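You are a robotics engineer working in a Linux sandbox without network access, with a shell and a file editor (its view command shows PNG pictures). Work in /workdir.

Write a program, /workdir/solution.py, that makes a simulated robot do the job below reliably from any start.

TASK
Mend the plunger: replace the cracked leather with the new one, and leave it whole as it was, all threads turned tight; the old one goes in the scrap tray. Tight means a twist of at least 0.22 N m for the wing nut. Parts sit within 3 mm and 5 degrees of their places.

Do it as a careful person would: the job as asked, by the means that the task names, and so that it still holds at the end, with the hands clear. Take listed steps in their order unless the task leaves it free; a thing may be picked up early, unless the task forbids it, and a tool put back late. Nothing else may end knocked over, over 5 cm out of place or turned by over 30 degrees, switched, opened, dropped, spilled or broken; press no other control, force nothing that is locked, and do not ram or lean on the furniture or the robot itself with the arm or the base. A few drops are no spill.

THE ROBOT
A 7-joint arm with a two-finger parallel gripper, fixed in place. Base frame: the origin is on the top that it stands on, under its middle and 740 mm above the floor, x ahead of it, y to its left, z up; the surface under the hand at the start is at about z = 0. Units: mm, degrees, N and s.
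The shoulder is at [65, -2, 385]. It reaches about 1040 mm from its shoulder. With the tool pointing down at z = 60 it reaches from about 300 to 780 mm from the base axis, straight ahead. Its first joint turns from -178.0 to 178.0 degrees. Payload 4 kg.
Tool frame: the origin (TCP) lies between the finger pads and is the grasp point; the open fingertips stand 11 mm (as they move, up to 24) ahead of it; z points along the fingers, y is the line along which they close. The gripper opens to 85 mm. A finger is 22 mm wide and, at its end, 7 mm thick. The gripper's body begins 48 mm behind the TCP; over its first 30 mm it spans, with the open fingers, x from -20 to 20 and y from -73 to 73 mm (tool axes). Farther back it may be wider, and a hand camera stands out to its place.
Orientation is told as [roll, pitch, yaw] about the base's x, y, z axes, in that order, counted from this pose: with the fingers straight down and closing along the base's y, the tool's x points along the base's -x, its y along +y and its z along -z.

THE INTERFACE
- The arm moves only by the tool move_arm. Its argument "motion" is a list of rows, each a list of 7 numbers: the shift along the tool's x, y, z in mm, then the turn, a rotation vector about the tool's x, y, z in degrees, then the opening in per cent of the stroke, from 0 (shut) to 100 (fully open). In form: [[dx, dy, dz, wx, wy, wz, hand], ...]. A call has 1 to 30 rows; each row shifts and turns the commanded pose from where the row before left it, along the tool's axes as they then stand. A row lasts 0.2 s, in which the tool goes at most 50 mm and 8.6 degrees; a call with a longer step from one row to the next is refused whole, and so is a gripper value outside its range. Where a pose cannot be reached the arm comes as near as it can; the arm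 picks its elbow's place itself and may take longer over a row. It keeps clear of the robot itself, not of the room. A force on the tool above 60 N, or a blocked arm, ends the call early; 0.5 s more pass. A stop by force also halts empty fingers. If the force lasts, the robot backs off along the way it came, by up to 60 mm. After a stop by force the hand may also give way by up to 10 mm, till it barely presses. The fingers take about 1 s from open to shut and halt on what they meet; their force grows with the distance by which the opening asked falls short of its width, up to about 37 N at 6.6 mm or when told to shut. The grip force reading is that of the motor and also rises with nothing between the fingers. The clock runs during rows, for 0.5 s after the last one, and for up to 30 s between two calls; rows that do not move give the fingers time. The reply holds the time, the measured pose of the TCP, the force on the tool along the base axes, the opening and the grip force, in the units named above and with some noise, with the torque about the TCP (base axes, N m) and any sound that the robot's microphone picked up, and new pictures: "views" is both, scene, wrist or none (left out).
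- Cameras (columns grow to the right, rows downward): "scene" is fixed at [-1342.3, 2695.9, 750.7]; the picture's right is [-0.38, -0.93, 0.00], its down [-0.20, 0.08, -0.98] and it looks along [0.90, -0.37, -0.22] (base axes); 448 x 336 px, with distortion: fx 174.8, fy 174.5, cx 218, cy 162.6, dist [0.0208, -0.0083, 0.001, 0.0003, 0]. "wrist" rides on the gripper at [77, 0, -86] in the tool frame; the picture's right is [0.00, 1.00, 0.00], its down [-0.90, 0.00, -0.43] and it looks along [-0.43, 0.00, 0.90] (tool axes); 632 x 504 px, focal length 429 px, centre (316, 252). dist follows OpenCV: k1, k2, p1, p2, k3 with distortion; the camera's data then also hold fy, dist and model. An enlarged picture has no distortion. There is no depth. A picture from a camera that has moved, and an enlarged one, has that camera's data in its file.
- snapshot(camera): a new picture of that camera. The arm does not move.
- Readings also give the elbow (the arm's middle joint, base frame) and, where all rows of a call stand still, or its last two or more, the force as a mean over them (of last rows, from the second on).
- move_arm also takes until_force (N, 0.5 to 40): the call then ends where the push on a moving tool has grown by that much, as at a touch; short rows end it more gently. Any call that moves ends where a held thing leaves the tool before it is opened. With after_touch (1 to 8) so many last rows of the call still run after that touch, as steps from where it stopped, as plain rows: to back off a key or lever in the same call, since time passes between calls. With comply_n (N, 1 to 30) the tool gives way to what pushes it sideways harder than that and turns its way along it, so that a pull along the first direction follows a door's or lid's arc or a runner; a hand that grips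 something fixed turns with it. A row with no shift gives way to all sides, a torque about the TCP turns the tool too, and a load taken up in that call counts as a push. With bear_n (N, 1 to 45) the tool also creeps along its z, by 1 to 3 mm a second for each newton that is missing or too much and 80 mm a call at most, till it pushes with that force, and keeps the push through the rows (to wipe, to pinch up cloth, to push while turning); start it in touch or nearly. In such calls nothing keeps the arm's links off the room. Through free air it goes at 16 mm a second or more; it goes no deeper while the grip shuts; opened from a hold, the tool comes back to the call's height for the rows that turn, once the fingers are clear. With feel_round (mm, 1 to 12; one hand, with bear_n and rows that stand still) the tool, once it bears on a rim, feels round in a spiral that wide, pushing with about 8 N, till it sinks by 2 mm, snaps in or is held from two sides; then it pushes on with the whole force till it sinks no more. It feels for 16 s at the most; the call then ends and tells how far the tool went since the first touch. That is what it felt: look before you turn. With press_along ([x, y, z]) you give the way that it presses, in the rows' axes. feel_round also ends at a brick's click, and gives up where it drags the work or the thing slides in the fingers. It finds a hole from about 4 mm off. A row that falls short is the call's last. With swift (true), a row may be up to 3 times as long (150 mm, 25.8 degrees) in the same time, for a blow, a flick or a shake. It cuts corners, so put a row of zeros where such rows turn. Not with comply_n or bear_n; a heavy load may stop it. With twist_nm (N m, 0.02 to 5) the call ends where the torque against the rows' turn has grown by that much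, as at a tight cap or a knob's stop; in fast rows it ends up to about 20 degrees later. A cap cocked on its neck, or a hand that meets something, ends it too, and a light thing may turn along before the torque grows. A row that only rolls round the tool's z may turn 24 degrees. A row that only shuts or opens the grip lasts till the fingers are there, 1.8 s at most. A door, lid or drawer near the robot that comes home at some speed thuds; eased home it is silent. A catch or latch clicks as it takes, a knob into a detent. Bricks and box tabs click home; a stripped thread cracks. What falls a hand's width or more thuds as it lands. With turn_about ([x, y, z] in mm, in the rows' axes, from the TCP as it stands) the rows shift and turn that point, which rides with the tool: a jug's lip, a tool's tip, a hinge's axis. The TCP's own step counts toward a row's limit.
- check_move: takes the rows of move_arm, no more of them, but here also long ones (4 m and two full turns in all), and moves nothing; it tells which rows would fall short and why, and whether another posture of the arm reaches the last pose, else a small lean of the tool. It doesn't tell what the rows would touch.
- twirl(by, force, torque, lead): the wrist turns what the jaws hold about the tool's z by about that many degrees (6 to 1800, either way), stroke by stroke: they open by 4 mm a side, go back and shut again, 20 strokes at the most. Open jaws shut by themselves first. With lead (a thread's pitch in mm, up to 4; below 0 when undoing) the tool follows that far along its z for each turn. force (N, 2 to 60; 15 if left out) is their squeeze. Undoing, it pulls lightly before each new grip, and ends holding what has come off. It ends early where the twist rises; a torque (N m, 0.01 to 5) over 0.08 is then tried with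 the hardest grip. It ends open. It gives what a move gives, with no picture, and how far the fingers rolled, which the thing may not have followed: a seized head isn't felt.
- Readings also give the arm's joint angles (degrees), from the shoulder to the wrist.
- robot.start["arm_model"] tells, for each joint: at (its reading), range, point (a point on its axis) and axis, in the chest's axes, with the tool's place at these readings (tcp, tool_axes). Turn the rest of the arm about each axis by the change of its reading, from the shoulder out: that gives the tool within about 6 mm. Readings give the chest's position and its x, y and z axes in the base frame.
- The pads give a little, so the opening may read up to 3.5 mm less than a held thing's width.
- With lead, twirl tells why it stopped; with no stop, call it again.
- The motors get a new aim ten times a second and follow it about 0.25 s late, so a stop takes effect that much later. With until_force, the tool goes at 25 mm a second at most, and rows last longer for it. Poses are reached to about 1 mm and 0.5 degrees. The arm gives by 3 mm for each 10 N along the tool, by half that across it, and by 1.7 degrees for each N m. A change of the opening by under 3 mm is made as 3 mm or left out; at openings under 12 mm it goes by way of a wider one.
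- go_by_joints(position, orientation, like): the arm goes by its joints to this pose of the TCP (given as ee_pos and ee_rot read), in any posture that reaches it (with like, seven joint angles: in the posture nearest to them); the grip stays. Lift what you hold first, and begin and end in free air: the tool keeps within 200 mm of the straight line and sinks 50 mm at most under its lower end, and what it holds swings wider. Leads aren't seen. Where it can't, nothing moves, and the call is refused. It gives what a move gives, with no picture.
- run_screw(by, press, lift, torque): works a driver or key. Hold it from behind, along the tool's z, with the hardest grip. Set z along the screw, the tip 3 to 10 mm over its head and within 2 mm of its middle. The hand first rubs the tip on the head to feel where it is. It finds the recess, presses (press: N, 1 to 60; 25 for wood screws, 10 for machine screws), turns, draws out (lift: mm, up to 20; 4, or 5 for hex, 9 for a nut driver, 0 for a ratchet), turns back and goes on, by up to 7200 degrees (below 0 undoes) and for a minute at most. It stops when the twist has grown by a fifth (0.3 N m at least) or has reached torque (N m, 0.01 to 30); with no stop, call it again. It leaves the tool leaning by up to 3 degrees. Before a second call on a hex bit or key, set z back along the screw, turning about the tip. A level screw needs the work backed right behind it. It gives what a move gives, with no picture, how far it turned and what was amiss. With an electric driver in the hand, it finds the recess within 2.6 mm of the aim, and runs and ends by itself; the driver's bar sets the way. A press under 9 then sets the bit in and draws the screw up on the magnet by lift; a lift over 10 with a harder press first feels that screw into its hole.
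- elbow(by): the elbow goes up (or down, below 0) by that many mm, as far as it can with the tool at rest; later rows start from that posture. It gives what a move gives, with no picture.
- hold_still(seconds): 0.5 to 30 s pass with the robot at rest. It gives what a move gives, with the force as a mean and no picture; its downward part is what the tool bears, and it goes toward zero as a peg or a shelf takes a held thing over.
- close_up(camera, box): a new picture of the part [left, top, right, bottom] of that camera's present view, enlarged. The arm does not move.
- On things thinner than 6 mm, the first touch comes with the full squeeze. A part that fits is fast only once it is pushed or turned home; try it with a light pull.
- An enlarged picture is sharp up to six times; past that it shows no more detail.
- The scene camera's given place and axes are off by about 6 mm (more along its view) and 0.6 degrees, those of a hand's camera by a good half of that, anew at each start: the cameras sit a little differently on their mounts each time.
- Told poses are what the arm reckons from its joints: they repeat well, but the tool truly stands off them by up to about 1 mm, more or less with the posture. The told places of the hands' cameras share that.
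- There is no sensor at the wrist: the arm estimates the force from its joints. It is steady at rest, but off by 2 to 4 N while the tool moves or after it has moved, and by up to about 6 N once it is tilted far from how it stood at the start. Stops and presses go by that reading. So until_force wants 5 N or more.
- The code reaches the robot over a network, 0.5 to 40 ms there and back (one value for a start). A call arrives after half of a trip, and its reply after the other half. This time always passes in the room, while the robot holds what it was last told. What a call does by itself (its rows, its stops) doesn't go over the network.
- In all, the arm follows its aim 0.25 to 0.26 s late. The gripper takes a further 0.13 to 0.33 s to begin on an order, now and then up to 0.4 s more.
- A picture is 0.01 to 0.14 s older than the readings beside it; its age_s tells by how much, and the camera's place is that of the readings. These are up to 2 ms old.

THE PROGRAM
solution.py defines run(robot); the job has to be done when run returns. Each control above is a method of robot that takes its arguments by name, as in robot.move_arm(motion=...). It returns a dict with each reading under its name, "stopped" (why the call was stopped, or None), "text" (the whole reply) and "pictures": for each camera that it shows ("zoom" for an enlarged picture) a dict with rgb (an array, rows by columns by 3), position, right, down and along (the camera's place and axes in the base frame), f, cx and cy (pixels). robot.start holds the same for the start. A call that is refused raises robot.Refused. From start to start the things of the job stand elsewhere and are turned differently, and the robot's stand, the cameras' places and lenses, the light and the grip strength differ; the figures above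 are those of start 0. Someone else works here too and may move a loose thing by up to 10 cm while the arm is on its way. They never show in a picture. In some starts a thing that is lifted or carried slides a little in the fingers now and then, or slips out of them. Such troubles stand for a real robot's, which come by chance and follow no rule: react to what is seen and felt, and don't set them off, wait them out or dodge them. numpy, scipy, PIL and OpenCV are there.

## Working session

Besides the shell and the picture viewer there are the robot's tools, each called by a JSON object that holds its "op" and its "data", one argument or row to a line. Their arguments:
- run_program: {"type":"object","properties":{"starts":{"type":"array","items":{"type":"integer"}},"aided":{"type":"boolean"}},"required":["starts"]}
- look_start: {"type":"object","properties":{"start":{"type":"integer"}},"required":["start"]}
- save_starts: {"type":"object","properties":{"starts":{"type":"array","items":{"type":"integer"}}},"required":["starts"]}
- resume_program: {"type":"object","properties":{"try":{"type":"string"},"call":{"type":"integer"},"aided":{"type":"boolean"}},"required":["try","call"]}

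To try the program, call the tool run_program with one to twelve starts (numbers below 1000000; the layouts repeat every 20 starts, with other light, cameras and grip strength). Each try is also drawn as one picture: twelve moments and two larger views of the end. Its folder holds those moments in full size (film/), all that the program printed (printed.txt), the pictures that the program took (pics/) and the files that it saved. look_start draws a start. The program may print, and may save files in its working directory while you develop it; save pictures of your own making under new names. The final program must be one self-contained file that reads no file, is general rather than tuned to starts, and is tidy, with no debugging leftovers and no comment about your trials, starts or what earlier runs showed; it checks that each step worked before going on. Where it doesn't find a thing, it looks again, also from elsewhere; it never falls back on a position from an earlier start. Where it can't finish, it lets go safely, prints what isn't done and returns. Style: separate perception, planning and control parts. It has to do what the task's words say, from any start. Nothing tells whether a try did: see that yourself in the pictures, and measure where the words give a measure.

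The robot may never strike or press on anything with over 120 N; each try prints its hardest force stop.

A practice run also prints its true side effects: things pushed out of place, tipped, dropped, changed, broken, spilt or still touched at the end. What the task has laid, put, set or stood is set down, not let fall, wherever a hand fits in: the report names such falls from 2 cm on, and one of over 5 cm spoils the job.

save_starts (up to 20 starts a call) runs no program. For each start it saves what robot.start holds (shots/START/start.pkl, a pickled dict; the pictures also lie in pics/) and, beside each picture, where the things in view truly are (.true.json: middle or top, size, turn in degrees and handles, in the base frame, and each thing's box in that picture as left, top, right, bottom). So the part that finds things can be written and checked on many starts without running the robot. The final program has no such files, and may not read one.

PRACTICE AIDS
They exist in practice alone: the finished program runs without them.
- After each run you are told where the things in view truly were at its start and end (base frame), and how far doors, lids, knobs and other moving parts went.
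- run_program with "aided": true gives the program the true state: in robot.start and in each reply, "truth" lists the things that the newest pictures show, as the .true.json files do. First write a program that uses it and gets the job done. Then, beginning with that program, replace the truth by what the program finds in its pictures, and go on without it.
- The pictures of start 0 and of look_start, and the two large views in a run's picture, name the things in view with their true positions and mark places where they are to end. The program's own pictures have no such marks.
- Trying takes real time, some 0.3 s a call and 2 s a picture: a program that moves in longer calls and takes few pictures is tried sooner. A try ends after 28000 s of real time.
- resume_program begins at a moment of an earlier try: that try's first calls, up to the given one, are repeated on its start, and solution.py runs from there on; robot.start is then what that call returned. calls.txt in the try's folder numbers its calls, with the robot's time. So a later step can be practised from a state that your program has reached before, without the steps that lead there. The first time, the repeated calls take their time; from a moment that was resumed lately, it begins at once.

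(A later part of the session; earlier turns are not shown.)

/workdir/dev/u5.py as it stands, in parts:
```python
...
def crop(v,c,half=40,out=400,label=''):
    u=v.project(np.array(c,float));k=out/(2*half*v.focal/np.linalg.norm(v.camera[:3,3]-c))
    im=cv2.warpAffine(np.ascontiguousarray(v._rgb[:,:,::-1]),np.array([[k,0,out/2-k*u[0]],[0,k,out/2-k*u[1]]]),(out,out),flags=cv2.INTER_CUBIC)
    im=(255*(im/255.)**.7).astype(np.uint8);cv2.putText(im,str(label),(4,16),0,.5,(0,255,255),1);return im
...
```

```bash
cd /workdir && sed -n 1370,1829p solution.py
```

```text
            views = [View(*shot, self.bench) for shot in shots]
            found = [best_of(search([view], shape) for view in views)
                     for shape in (PLUNGER, TRAY, LEATHER_ON_BENCH)]
            if all(score > .75 for _, score in found):
                break
        else:
            raise Trouble('the plunger, the tray or the new leather is not to be seen')
        self.plunger, self.tray, leather = (pose for pose, _ in found)
        leaflet = find_leaflet(views)
        if leaflet is not None:
            self.planner.note_leaflet(leaflet)
        self.planner.note_plunger(self.plunger)
        self.planner.note_tray(self.tray)
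        self.remember(NEW_LEATHER, leather)
        self.planner.map_bench(views)

    def measure_plunger(self):
        """Look at the plunger from all round, to fix its axis and the camera's mount."""
        def over(z, swing, lean=0):
            return tool_pose(self.axis + z * UP, yaw_at(self.axis, swing), lean)

        options = [([over(300, swing, 20)] + [over(170, swing + s) for s in range(-110, 111, 55)],
                    abs(swing) / 3) for swing in range(-30, 31, 10)]
        self.swing = swing_of(self.reach(options, 'the plunger', ignore=('stack',))[0])
        views = [self.look()]
        for stations in (((215, 100), (250, 0), (215, -100), (205, 0)), ((240, 50), (240, -50))):
            for z, swing in stations:
                self.arm.follow(glide(self.arm.pose, over(z, self.swing + swing)))
                self.arm.wait()
                views.append(self.look())
            result = calibrate(views, self.plunger)
            if result is not None:
                self.mount, self.plunger = result
                self.planner.note_plunger(self.plunger)
                for part in OLD_STACK:
                    self.remember(part, raised(self.plunger, part.seat))
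                return
        raise Trouble('the plunger cannot be measured')

    def find_tray(self):
        for view in self.views_round(self.tray[:3, 3], 340, self.planner.hulls):
            if self.hold is not None:
                view.leave_out(placed(self.arm.pose, self.load))
            pose, score = search([view], TRAY)
            if score > .88:
                self.tray = pose
                return self.planner.note_tray(pose)
        raise Trouble('the scrap tray is not to be found')

    def find_on_stud(self, part):
        """Look for the part on the stud, square or cocked; returns whether it is there."""
        views = []
        for _ in range(2):
            views.append(self.look_at(self.axis + 130 * UP, 220, (-15, -5, 10), views))
            heights = np.arange(part.seat, STUD_TIP + 1, 3)
            pose, fit = part_on_stud(views[-1], part, self.plunger, heights)
            if fit > GOOD_FIT:
                self.remember(part, pose)
                return True
        pose, fit = fallen_part(views, part, self.axis + np.arange(135, 170, 11)[:, None] * UP)
        if fit > GOOD_FIT:
            self.remember(part, self.settled(part, pose))
            return True
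        return False

    def find(self, part):
        """Look for a part that may have fallen or been moved, round where it last was."""
        last, tried = self.poses[part], [self.axis + 1000 * UP]
        self.planner.forget(part.name)
        self.arm.grip(STROKE)
        if self.off_axis(last) < 50 and last[2, 3] > 60 and self.find_on_stud(part):
            return
        beside = self.planner.hulls.keys() - {'leaflet'}
        for view in self.views_round(last[:3, 3], 380, self.planner.hulls):
            spots = filter(self.planner.on_bench, spots_of(view, part))
            for spot in sorted(spots, key=lambda spot: np.linalg.norm(spot - last[:3, 3]))[:4]:
                if np.linalg.norm(tried - spot, axis=1).min() < 25:
                    continue
                tried.append(spot)
                views = []
                with contextlib.suppress(NoWay):
                    for _ in range(3):
                        views.append(self.look_at(spot, 230, earlier=views, without=beside))
                views += [view] * (len(views) < 2)
                pose, fit = fallen_part(views, part, likely_centres(views, part, spot))
                if fit > GOOD_FIT:
                    self.planner.clear_round(part.centre(pose), part.span, views + [view])
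                    self.remember(part, pose)
                    if np.linalg.norm(part.centre(pose) - self.tray[:3, 3]) < 200:
                        self.find_tray()    # the part may have pushed it
                        self.remember(part, pose)
                    return
        raise Trouble('it is not to be found')

    # ------------------------------------------------------------ holding parts

    def lower_empty(self, grasp):
        for _ in range(3):
            if not self.arm.approach(grasp):
                return self.arm.settle(grasp, within=.6)
            if self.arm.off(grasp)[0] < 3:
                return
        raise Trouble('the open fingers met something on the way down')

    def close_on(self, pose):
        """Grip the part, which is at this pose between the open fingers."""
        self.arm.grip(self.part.squeeze)
        hold = inverse(self.arm.pose) @ pose
        if self.arm.empty or not -11 < self.arm.gap - self.part.width(hold) < 2:
            raise Trouble('the fingers did not close on it')
        sides = placed(hold, self.part.body)[:, 1]
        self.hold = shifted(hold, (0, -(sides.min() + sides.max()) / 2, 0))
        self.planner.forget(self.part.name)
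        self.dropped.discard(self.part)

    def check_hold(self):
        """See whether the part has slid in the fingers; returns its pose."""
        if self.arm.empty:
            raise Trouble('it is no longer in the fingers')
        hold, fit = part_in_hand(self.look(), self.part, self.hold, self.arm.gap)
        slide = twist_of(inverse(self.hold) @ hold)
        if fit > GOOD_FIT and (np.linalg.norm(slide[:3]) > 2 or np.linalg.norm(slide[3:]) > 3.5):
            self.hold = hold
        return self.arm.pose @ self.hold

    def open_hand(self):
        if self.hold is not None:
            self.poses[self.part], self.hold = self.arm.pose @ self.hold, None
        self.arm.grip(self.part.opening)

    def let_go(self):
        """Release the part, draw back and see whether it has stayed as it was put."""
        self.open_hand()
        self.back_off()
        part, pose = self.part, self.poses[self.part]
        if self.on_stud(pose):
            pose, fit = part_on_stud(self.look(), part, self.plunger, pose[2, 3] + np.r_[-3, 0])
            if fit > GOOD_FIT and (part is NUT or pose[2, 3] < part.seat + SEATED):
                self.remember(part, pose)
        elif tilt_of(self.settled(part, pose)) < 1:
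            pose, fit = settle_part(self.look(), part, self.settled(part, pose), 6)
            if fit > GOOD_FIT:
                self.remember(part, pose)

    def free_hand(self):
        """After a mishap: set down what is still in the fingers, and draw the hand back."""
        self.arm.wait(6)
        if self.hold is not None and self.arm.empty and self.part is not NUT:
            self.dropped.add(self.part)
        if self.hold is None or self.arm.empty or (
                self.part is NUT and self.on_stud(self.arm.pose @ self.hold)):
            self.open_hand()
            self.back_off()
        else:
            self.back_off()
            self.park()

    # ------------------------------------------------------------ on the bench

    def pick_up(self):
        """Take the part from the bench, looking again on the way down.

        Returns false if it turns out to lie otherwise, so that the plan is stale."""
        part, pose = self.part, self.poses[self.part]
        floor = min(part.lowest(pose), self.floor_at(part.centre(pose)))
        options = [(poses, cost + 90) for poses, cost in rescue_grasps(part, pose, floor)]
        if tilt_of(pose) < 1 and part is not OLD_LEATHER:
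            options += working_grasps(part, pose, 65)
        self.arm.grip(part.opening)
        _, halfway, grasp = self.reach(options, 'it', ignore=(part.name,))
        seen, fit = settle_part(self.look(), part, pose, 14)
        if fit < FAIR_FIT:
            raise Trouble('it is not where it was')
        move = seen @ inverse(pose)
        if np.linalg.norm(part.centre(seen) - part.centre(pose)) < 6 and tilt_of(move) < 5:
            self.arm.follow([move @ halfway], step=15)
            self.lower_empty(move @ grasp)
            last, fit = settle_part(self.look(), part, seen, 4)
            if fit < GOOD_FIT or np.linalg.norm(part.centre(last) - part.centre(seen)) < 2.5:
                self.close_on(last if fit > GOOD_FIT else seen)
                self.back_off()
                self.check_hold()
                return True
            self.back_off()
            seen = last
        self.remember(part, seen)
        return False

    def set_down(self, spots, what):
        """Lower the held part onto the best of the spots till it touches, and let go."""
        part = self.part
        for _ in range(3):
            hold = self.hold
            hover, _ = self.reach(rests(part, hold, spots), what, part.opening)
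            self.check_hold()
            if self.hold is hold:
                break
        spot, (_, lean, yaw) = part.centre(hover @ hold) * (1, 1, 0), tool_angles(hover)
        down = resting_pose(part, self.hold, spot + self.floor_at(spot) * UP, yaw, lean)
        self.arm.follow([raised(down, 22)], step=15)
        for _ in range(3):
            self.arm.approach(raised(down, -4))
            if self.arm.pose[2, 3] < down[2, 3] + 2.5:
                break
        if self.arm.pose[2, 3] > down[2, 3] + 9:
            self.planner.note(f'something at {spot}', circle(part.span, 10, centre=spot))
            raise Trouble(f'something is in the way at {what}')
        self.let_go()

    def park(self):
        self.set_down(self.planner.parking_spots(self.arm.pose[:3, 3]), 'a free spot')

    def scrap(self):
        self.find_tray()
        self.set_down([(self.tray[:3, 3] + TRAY_FLOOR * UP, 0)], 'the tray')
        self.find_tray()

    # ------------------------------------------------------------ on the stud

    def take_off_stud(self):
        pose = self.poses[self.part]
        self.arm.grip(self.part.opening)
        options = working_grasps(self.part, pose, STUD_TIP + 22 - pose[2, 3])
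        *_, grasp = self.reach(options, 'the stud', ignore=('stack',))
        self.lower_empty(grasp)
        self.close_on(pose)
        self.back_off()
        self.check_hold()

    def slide_on(self):
        """Slide the held part down the stud, turned as it was before if that is easy."""
        part, self.jammed = self.part, False
        rest = NUT_LOOSE if part is NUT else part.seat
        as_before = bearing(self.plunger[:3, 0]) - bearing(
            (upright_pose(self.hold, self.axis, 0) @ self.hold)[:3, 0])
        options = []
        for yaw in [yaw_at(self.axis, swing) for swing in SWINGS] + [as_before] * (part is CAGE):
            down = upright_pose(self.hold, self.axis + rest * UP, yaw)
            options.append(([raised(down, STUD_TIP + 22 - rest), down],
                            abs(swing_of(down)) / 8 - 10 * (yaw == as_before)))
        hover, _ = self.reach(options, 'the stud', part.opening, ignore=('stack', 'stand'))
        for _ in range(4):
            self.check_hold()
            if not suits_stud(part, self.hold, self.arm.gap):
                raise Trouble('it has slid too far in the fingers')
            above = self.axis + (STUD_TIP + 5) * UP
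            self.arm.settle(upright_pose(self.hold, above, tool_angles(hover)[2]), within=.3)
            if self.work_down(rest):
                return self.let_go()
            self.back_off()
        raise Trouble('it does not go onto the stud')

    def work_down(self, rest):
        """Lower the part, feeling round where it catches; returns whether it got home."""
        pose = self.arm.pose @ self.hold
        for _ in range(5):
            self.arm.approach(raised(self.arm.pose, rest - 3 - (self.arm.pose @ self.hold)[2, 3]))
            pose = self.check_hold()
            if pose[2, 3] < rest + 1.7 or tilt_of(pose) > 8 or self.off_axis(pose) > 4.5:
                break
            self.arm.feel_round(4 if pose[2, 3] > STUD_TIP - 6 else 2)
        return pose[2, 3] < rest + (1.7 if self.part is NUT else 4.5)

    # ------------------------------------------------------------ the wing nut

    def see_nut(self, height):
        for attempt in range(3):
            heights = height + np.arange(-2, 2.1, 2) * (1 + attempt)
            pose, fit = part_on_stud(self.look(), NUT, self.plunger, heights)
            if fit > .4:
                self.poses[NUT] = pose
                return pose
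            self.arm.roll(-20 * np.sign(swing_of(self.arm.pose)))
        raise Trouble('it is not to be seen on the stud')

    def come_to_nut(self):
        self.arm.grip(NUT.opening)
        hover = tool_pose(self.axis + (STUD_TIP + 48) * UP, yaw_at(self.axis, self.swing))
        self.reach([([hover, raised(hover, -35)], 0)], 'the stud', ignore=('stack',))
        return self.see_nut(self.poses[NUT][2, 3])

    def grip_nut(self, nut, way):
        """Take the nut across its hub, as far back as the wrist's stroke allows.

        way is 1 to undo and -1 to screw down. Returns how far the wrist can then turn."""
        end = yaw_at(self.axis, self.swing + 90 * way)
        stroke = (way * (end - bearing(nut[:3, 0])) - 30) % 180 + 30
        grasp = tool_pose(self.axis + (nut[2, 3] + NUT.grip[1]) * UP, end - way * stroke)
        turn = swing_of(grasp) - swing_of(self.arm.pose)
        if abs(turn) > 8:
            self.arm.roll(turn)
        if self.arm.pose[2, 3] > grasp[2, 3] + 6:
            self.arm.settle(raised(grasp, self.arm.pose[2, 3] - grasp[2, 3]), within=1)
            self.lower_empty(grasp)
        self.arm.settle(grasp, within=.6)
        self.close_on(nut)
        return stroke

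    def swing_back(self, way):
        self.open_hand()
        self.arm.roll(self.swing - 90 * way - swing_of(self.arm.pose), rate=23)

    def unscrew(self):
        """Undo the nut in half turns till a light pull lifts it."""
        nut, self.tight = self.come_to_nut(), False
        for _ in range(24):
            stroke = self.grip_nut(nut, 1)
            rise = PITCH * stroke / 360
            self.arm.roll(stroke, rise, rate=15 if nut[2, 3] < NUT.seat + 1 else 20)
            height = nut[2, 3] + rise
            if height > NUT_LOOSE - PITCH / 2:
                before = self.arm.pose
                held_back = self.arm.approach(raised(before, 5))
                if not held_back and self.check_hold()[2, 3] > height + 3:
                    self.back_off()
                    self.check_hold()
                    return
                self.arm.follow([before])
            self.swing_back(1)
            nut = self.see_nut(height)
        raise Trouble('it does not come off')

    def screw_down(self):
        """Run the nut down in half turns and tighten it on its seat."""
        nut, stops = self.come_to_nut(), 0
        for _ in range(24):
            stroke = self.grip_nut(nut, -1)
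            drop = PITCH * stroke / 360
            seating = nut[2, 3] - drop < NUT.seat + 1.6
            push = 1. * (nut[2, 3] > NUT_LOOSE - 1)
            met = self.arm.roll(-stroke, -drop - push, rate=8 if seating else 18, twist_nm=.45)
            if met and seating and self.tighten():
                self.tight = True
                return self.let_go()
            stops = stops + 1 if met and not seating else 0
            if stops == 3:
                break
            self.swing_back(-1)
            nut = self.see_nut(nut[2, 3] - drop / 2)
        self.jammed = True
        self.unsure.add(CAGE)
        raise Trouble('it does not run down to its seat')

    def tighten(self):
        """Turn on in small steps; returns whether the nut came to hold the full twist."""
        while swing_of(self.arm.pose) > self.swing - 120:
            if self.arm.twist > TIGHT:
                return True
            self.arm.roll(-5, rate=3)
        return False

    # ------------------------------------------------------------ the order of work

    def remove(self):
        """Take the part off the stud, or from where it fell, and put it away."""
        if not self.on_stud(self.poses[self.part]):
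            if not self.pick_up():
                return
        elif self.part is NUT and self.is_down(NUT):
            self.unscrew()
        else:
            self.take_off_stud()
        if self.part is OLD_LEATHER:
            self.scrap()
        else:
            self.park()

    def add(self):
        """Put the part on the stud; if it lies badly for that, set it down better first."""
        if self.pick_up():
            if suits_stud(self.part, self.hold, self.arm.gap):
                self.slide_on()
            else:
                self.park()

    def next_step(self):
        """The part to deal with next and what to do with it; None once the job is done.

        A part that fell into its place is taken up again and set down properly."""
        sound = [part for part in self.poses if self.in_place(part) and part not in self.dropped]
        stack = self.stack()
        if not all(part is wanted and part in sound for part, wanted in zip(stack, NEW_STACK)):
            return stack[-1], self.remove
        if OLD_LEATHER not in sound:
            return OLD_LEATHER, self.remove
        if len(stack) < len(NEW_STACK):
            return NEW_STACK[len(stack)], self.add
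        return None if self.tight else (NUT, self.screw_down)

    def get_bearings(self):
        for _ in range(3):
            try:
                self.unflip()
                self.survey()
                return self.measure_plunger()
            except Trouble as trouble:
                print(f'Trouble finding the work: {trouble}.')
                self.planner = Planner(self.kinematics)
        raise Trouble('the work cannot be made out')

    def take_stock(self):
        """Find the parts whose places are in doubt, and note how high the stack now is."""
        self.planner.note_plunger(self.plunger)
        self.unflip()
        while self.unsure:
            self.part = next(iter(self.unsure))
            self.find(self.part)
        tops = [placed(self.poses[part], part.body)[:, 2].max() for part in self.stack()]
        self.planner.note_plunger(self.plunger, max(tops, default=NEW_LEATHER.seat))

    def work(self):
        self.get_bearings()
        mishap, troubles = False, collections.Counter()
        for _ in range(50):
            try:
                if mishap:
                    self.free_hand()
                    mishap = False
                self.take_stock()
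                step = self.next_step()
                if step is None:
                    return
                self.part, action = step
                self.unsure.add(self.part)
                action()
            except Trouble as trouble:
                print(f'Trouble with the {self.part.name}: {trouble}.')
                self.planner.shunned.append(self.goal)
                mishap = True
                troubles[self.part, str(trouble)] += 1
                if troubles[self.part, str(trouble)] > 2:
                    self.dropped.discard(self.part)
                if max(troubles.values()) > 6:
                    break
        raise Trouble('too much went wrong')

    def withdraw(self):
        """Leave the hand empty and well clear of the work."""
        for _ in range(3):
            with contextlib.suppress(Trouble):
                if self.hold is not None or not self.arm.empty:
                    self.free_hand()
                self.arm.rise(300)
                return

    def left_to_do(self):
        left = [f'the {part.name} is not in its place' for part in (OLD_LEATHER, *NEW_STACK)
                if self.mount is None or part in self.unsure or not self.in_place(part)]
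        return left if self.tight else left + ['the wing nut is not tightened']


def run(robot):
    job = Job(robot)
    try:
        job.work()
    except Trouble as trouble:
        print(f'Giving up: {trouble}.')
    job.withdraw()
    left = job.left_to_do()
    print('Not done: ' + '; '.join(left) + '.' if left else 'The plunger is mended.')
```

```bash
cd /workdir && cmp solution.py dev/old/final_046.py && echo identical; ls runs/047_start238; ls runs/047_start238/film; tail -25 runs/047_start238/calls.txt | cut -c1-260; cat runs/047_start238/printed.txt
```

```text
identical
calls.txt
film
film.png
pics
printed.txt
solution.py
00_0s.png
01_43s.png
02_82s.png
03_104s.png
04_147s.png
05_204s.png
06_284s.png
07_395s.png
08_552s.png
09_645s.png
10_760s.png
11_866s.png
592 823.7 s snapshot
593 824.5 s move_arm
594 825.2 s move_arm
595 826.6 s move_arm
596 828.4 s move_arm
597 833.5 s move_arm
598 835.2 s move_arm
599 838.5 s move_arm
600 838.5 s snapshot
601 840.5 s move_arm
602 846.4 s move_arm
603 848.1 s move_arm
604 851.5 s move_arm
605 851.5 s snapshot
606 852.3 s move_arm
607 854.0 s move_arm
608 859.0 s move_arm
609 859.9 s move_arm
610 860.8 s move_arm
611 861.7 s move_arm
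612 863.4 s move_arm
613 864.7 s move_arm
614 864.7 s snapshot
615 864.8 s check_move
616 866.1 s move_arm
Trouble with the wing nut: it slipped out of the fingers.
Trouble with the brass ring: the fingers did not close on it.
Trouble with the wing nut: it slipped out of the fingers.
Trouble with the wing nut: the fingers did not close on it.
The plunger is mended.
```

View /workdir/runs/047_start238/film.png

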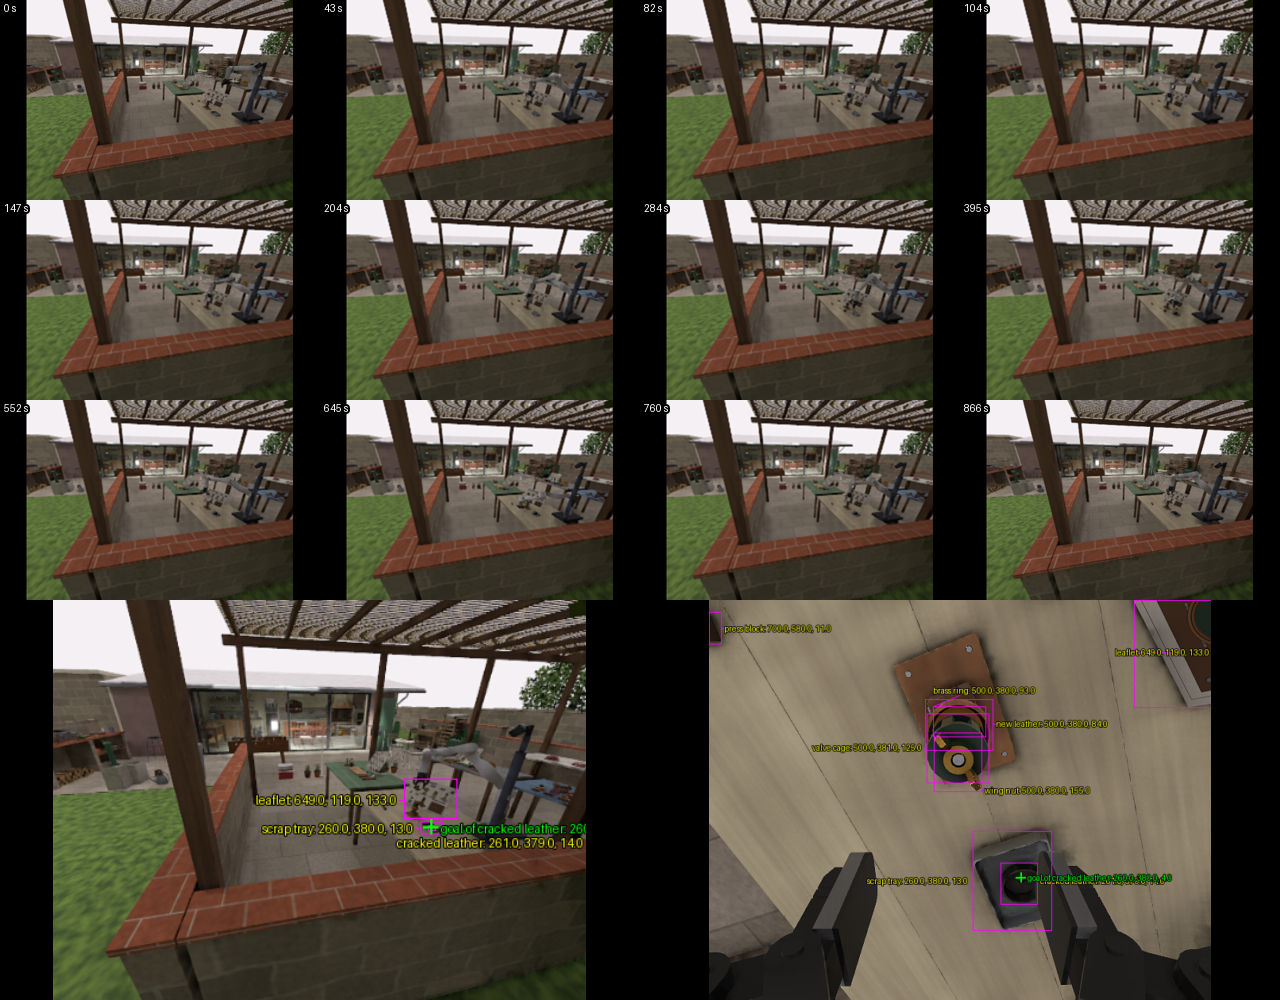

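```bash
cd /workdir && python - <<'E'
from PIL import Image, ImageDraw
import glob
rs=sorted(glob.glob('runs/047_start*'))
W,H=502,400
m=Image.new('RGB',(4*W,3*H))
for i,r in enumerate(rs):
    im=Image.open(r+'/film.png').convert('RGB').crop((709,600,709+W,1000))
    ImageDraw.Draw(im).text((5,5),r[-3:],fill=(255,0,0))
    m.paste(im,((i%4)*W,(i//4)*H))
m.save('/tmp/ends047.png')
E
for r in runs/046_* runs/047_*; do cmp -s $r/solution.py solution.py && s=same || s=DIFF; echo "$r $s slips=$(grep -cE 'slipped|no longer' $r/printed.txt) missed=$(grep -cE 'did not close|not where' $r/printed.txt) other=$(grep -E '^Trouble' $r/printed.txt | grep -cvE 'slipped|no longer|did not close|not where') | $(tail -1 $r/printed.txt)"; done
```

```text
runs/046_start201 same slips=1 missed=0 other=0 | The plunger is mended.
runs/046_start202 same slips=1 missed=0 other=1 | The plunger is mended.
runs/046_start203 same slips=0 missed=1 other=0 | The plunger is mended.
runs/046_start206 same slips=0 missed=0 other=0 | The plunger is mended.
runs/046_start208 same slips=0 missed=0 other=0 | The plunger is mended.
runs/046_start210 same slips=0 missed=0 other=0 | The plunger is mended.
runs/046_start211 same slips=4 missed=1 other=0 | The plunger is mended.
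runs/046_start212 same slips=0 missed=0 other=0 | The plunger is mended.
runs/046_start214 same slips=1 missed=1 other=1 | The plunger is mended.
runs/046_start216 same slips=0 missed=0 other=0 | The plunger is mended.
runs/046_start217 same slips=0 missed=0 other=0 | The plunger is mended.
runs/046_start219 same slips=0 missed=0 other=0 | The plunger is mended.
runs/047_start220 same slips=1 missed=1 other=0 | The plunger is mended.
runs/047_start224 same slips=0 missed=0 other=0 | The plunger is mended.
runs/047_start225 same slips=0 missed=0 other=0 | The plunger is mended.
runs/047_start227 same slips=0 missed=1 other=0 | The plunger is mended.
runs/047_start229 same slips=0 missed=1 other=0 | The plunger is mended.
runs/047_start233 same slips=0 missed=0 other=0 | The plunger is mended.
runs/047_start235 same slips=0 missed=0 other=0 | The plunger is mended.
runs/047_start238 same slips=2 missed=2 other=0 | The plunger is mended.
runs/047_start241 same slips=0 missed=0 other=0 | The plunger is mended.
runs/047_start242 same slips=0 missed=0 other=0 | The plunger is mended.
runs/047_start251 same slips=0 missed=0 other=0 | The plunger is mended.
runs/047_start254 same slips=2 missed=0 other=0 | The plunger is mended.
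```

View /tmp/ends047.png

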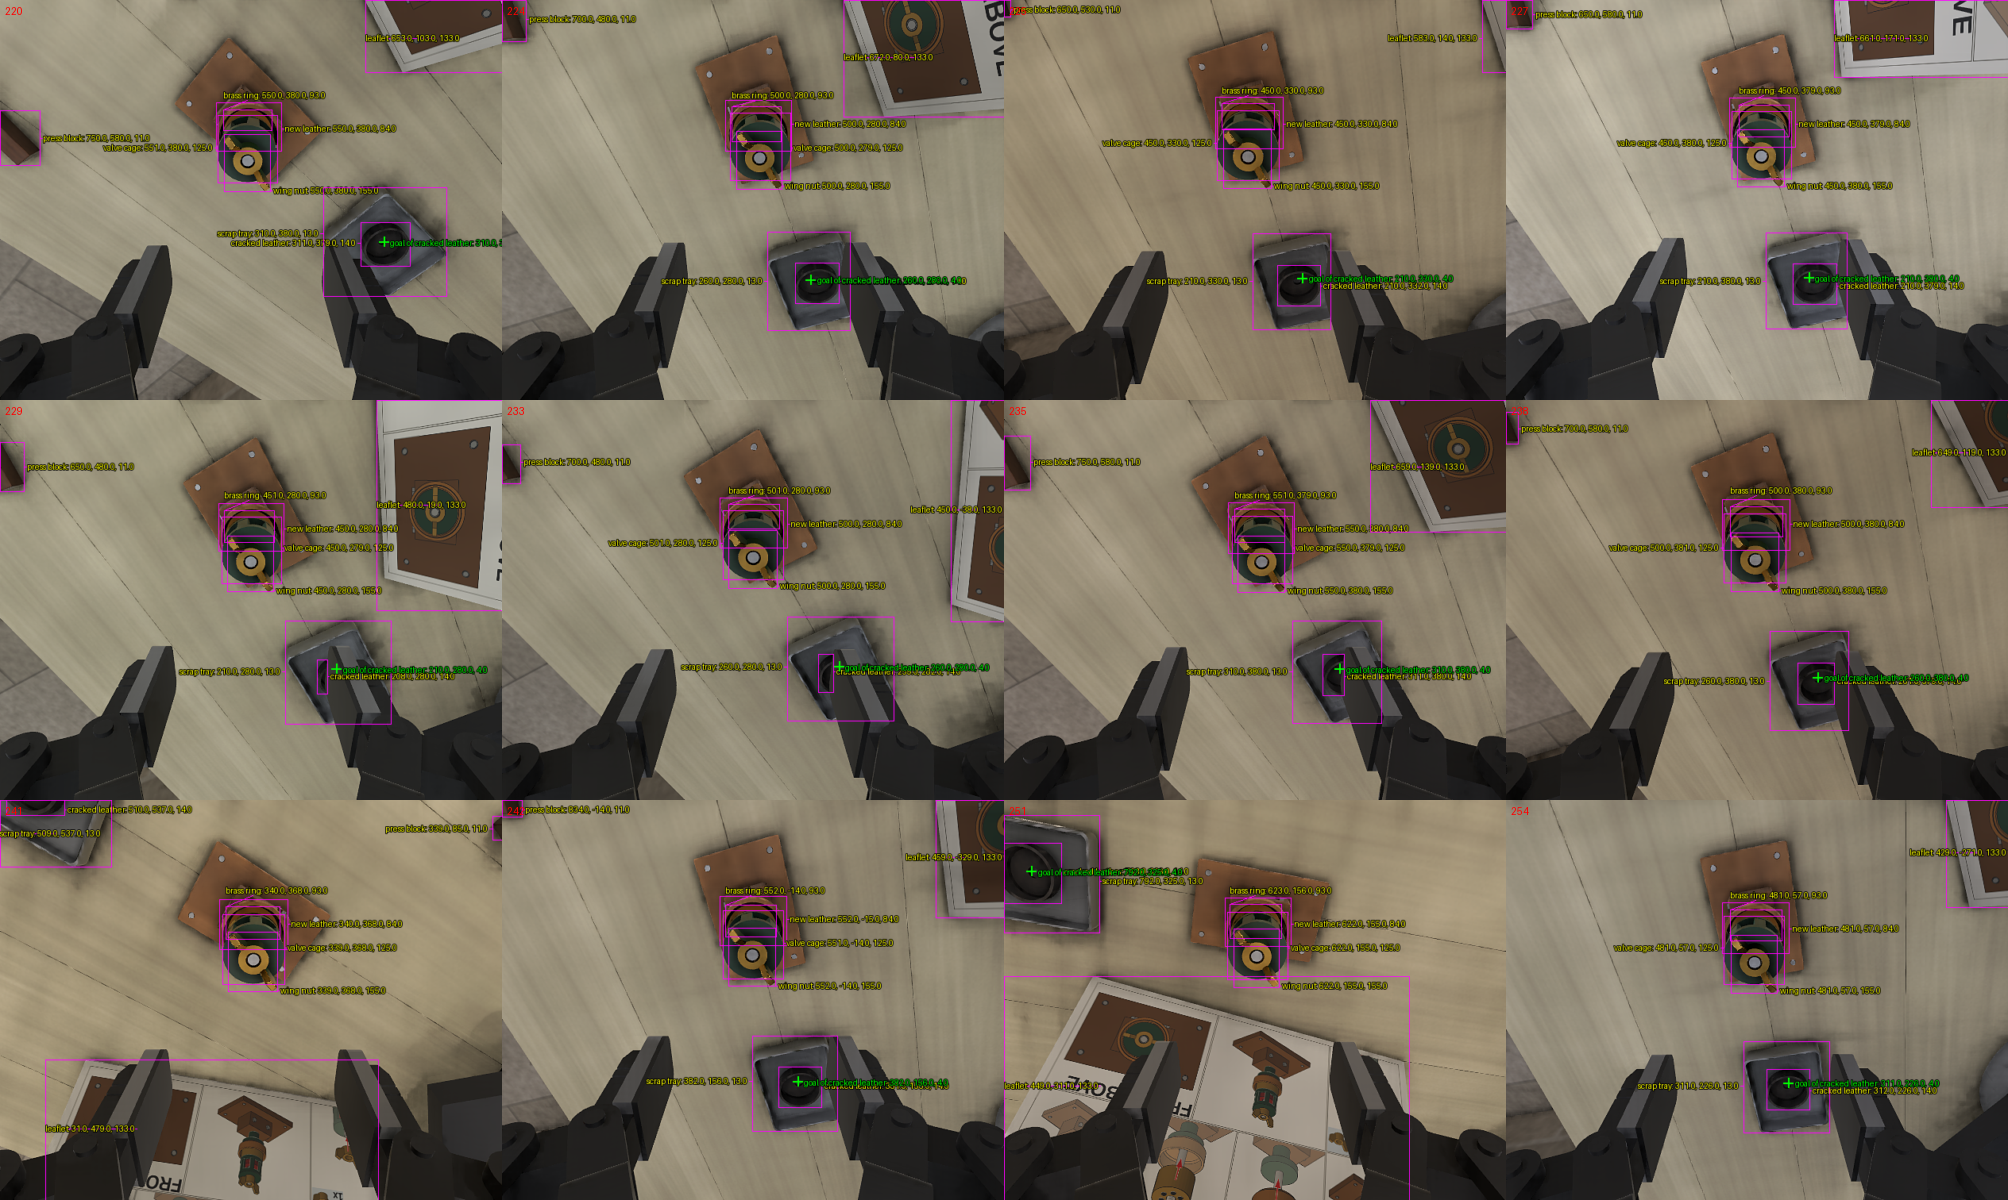

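```bash
cd /workdir && for s in 202 211 214; do echo "== $s"; cat runs/046_start$s/printed.txt; done; echo; cat runs/*start1085/printed.txt | tail -6 | cut -c1-200; ls -d runs/*start1085
```

```text
== 202
Trouble with the wing nut: something is in the way at a free spot.
Trouble with the brass ring: it slipped out of the fingers.
The plunger is mended.
== 211
Trouble with the wing nut: it slipped out of the fingers.
Trouble with the valve cage: it slipped out of the fingers.
Trouble with the brass ring: it slipped out of the fingers.
Trouble with the wing nut: the fingers did not close on it.
Trouble with the wing nut: it slipped out of the fingers.
The plunger is mended.
== 214
Trouble with the wing nut: it slipped out of the fingers.
Trouble with the new leather: it is not where it was.
Trouble with the wing nut: it has slid too far in the fingers.
The plunger is mended.

Trouble finding the work: the plunger, the tray or the new leather is not to be seen.
Trouble finding the work: the plunger, the tray or the new leather is not to be seen.
Trouble finding the work: the plunger, the tray or the new leather is not to be seen.
Giving up: the work cannot be made out.
Not done: the cracked leather is not in its place; the new leather is not in its place; the brass ring is not in its place; the valve cage is not in its place; the wing nut is not in its place; the wi
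END 192.1
runs/045_start1085
```

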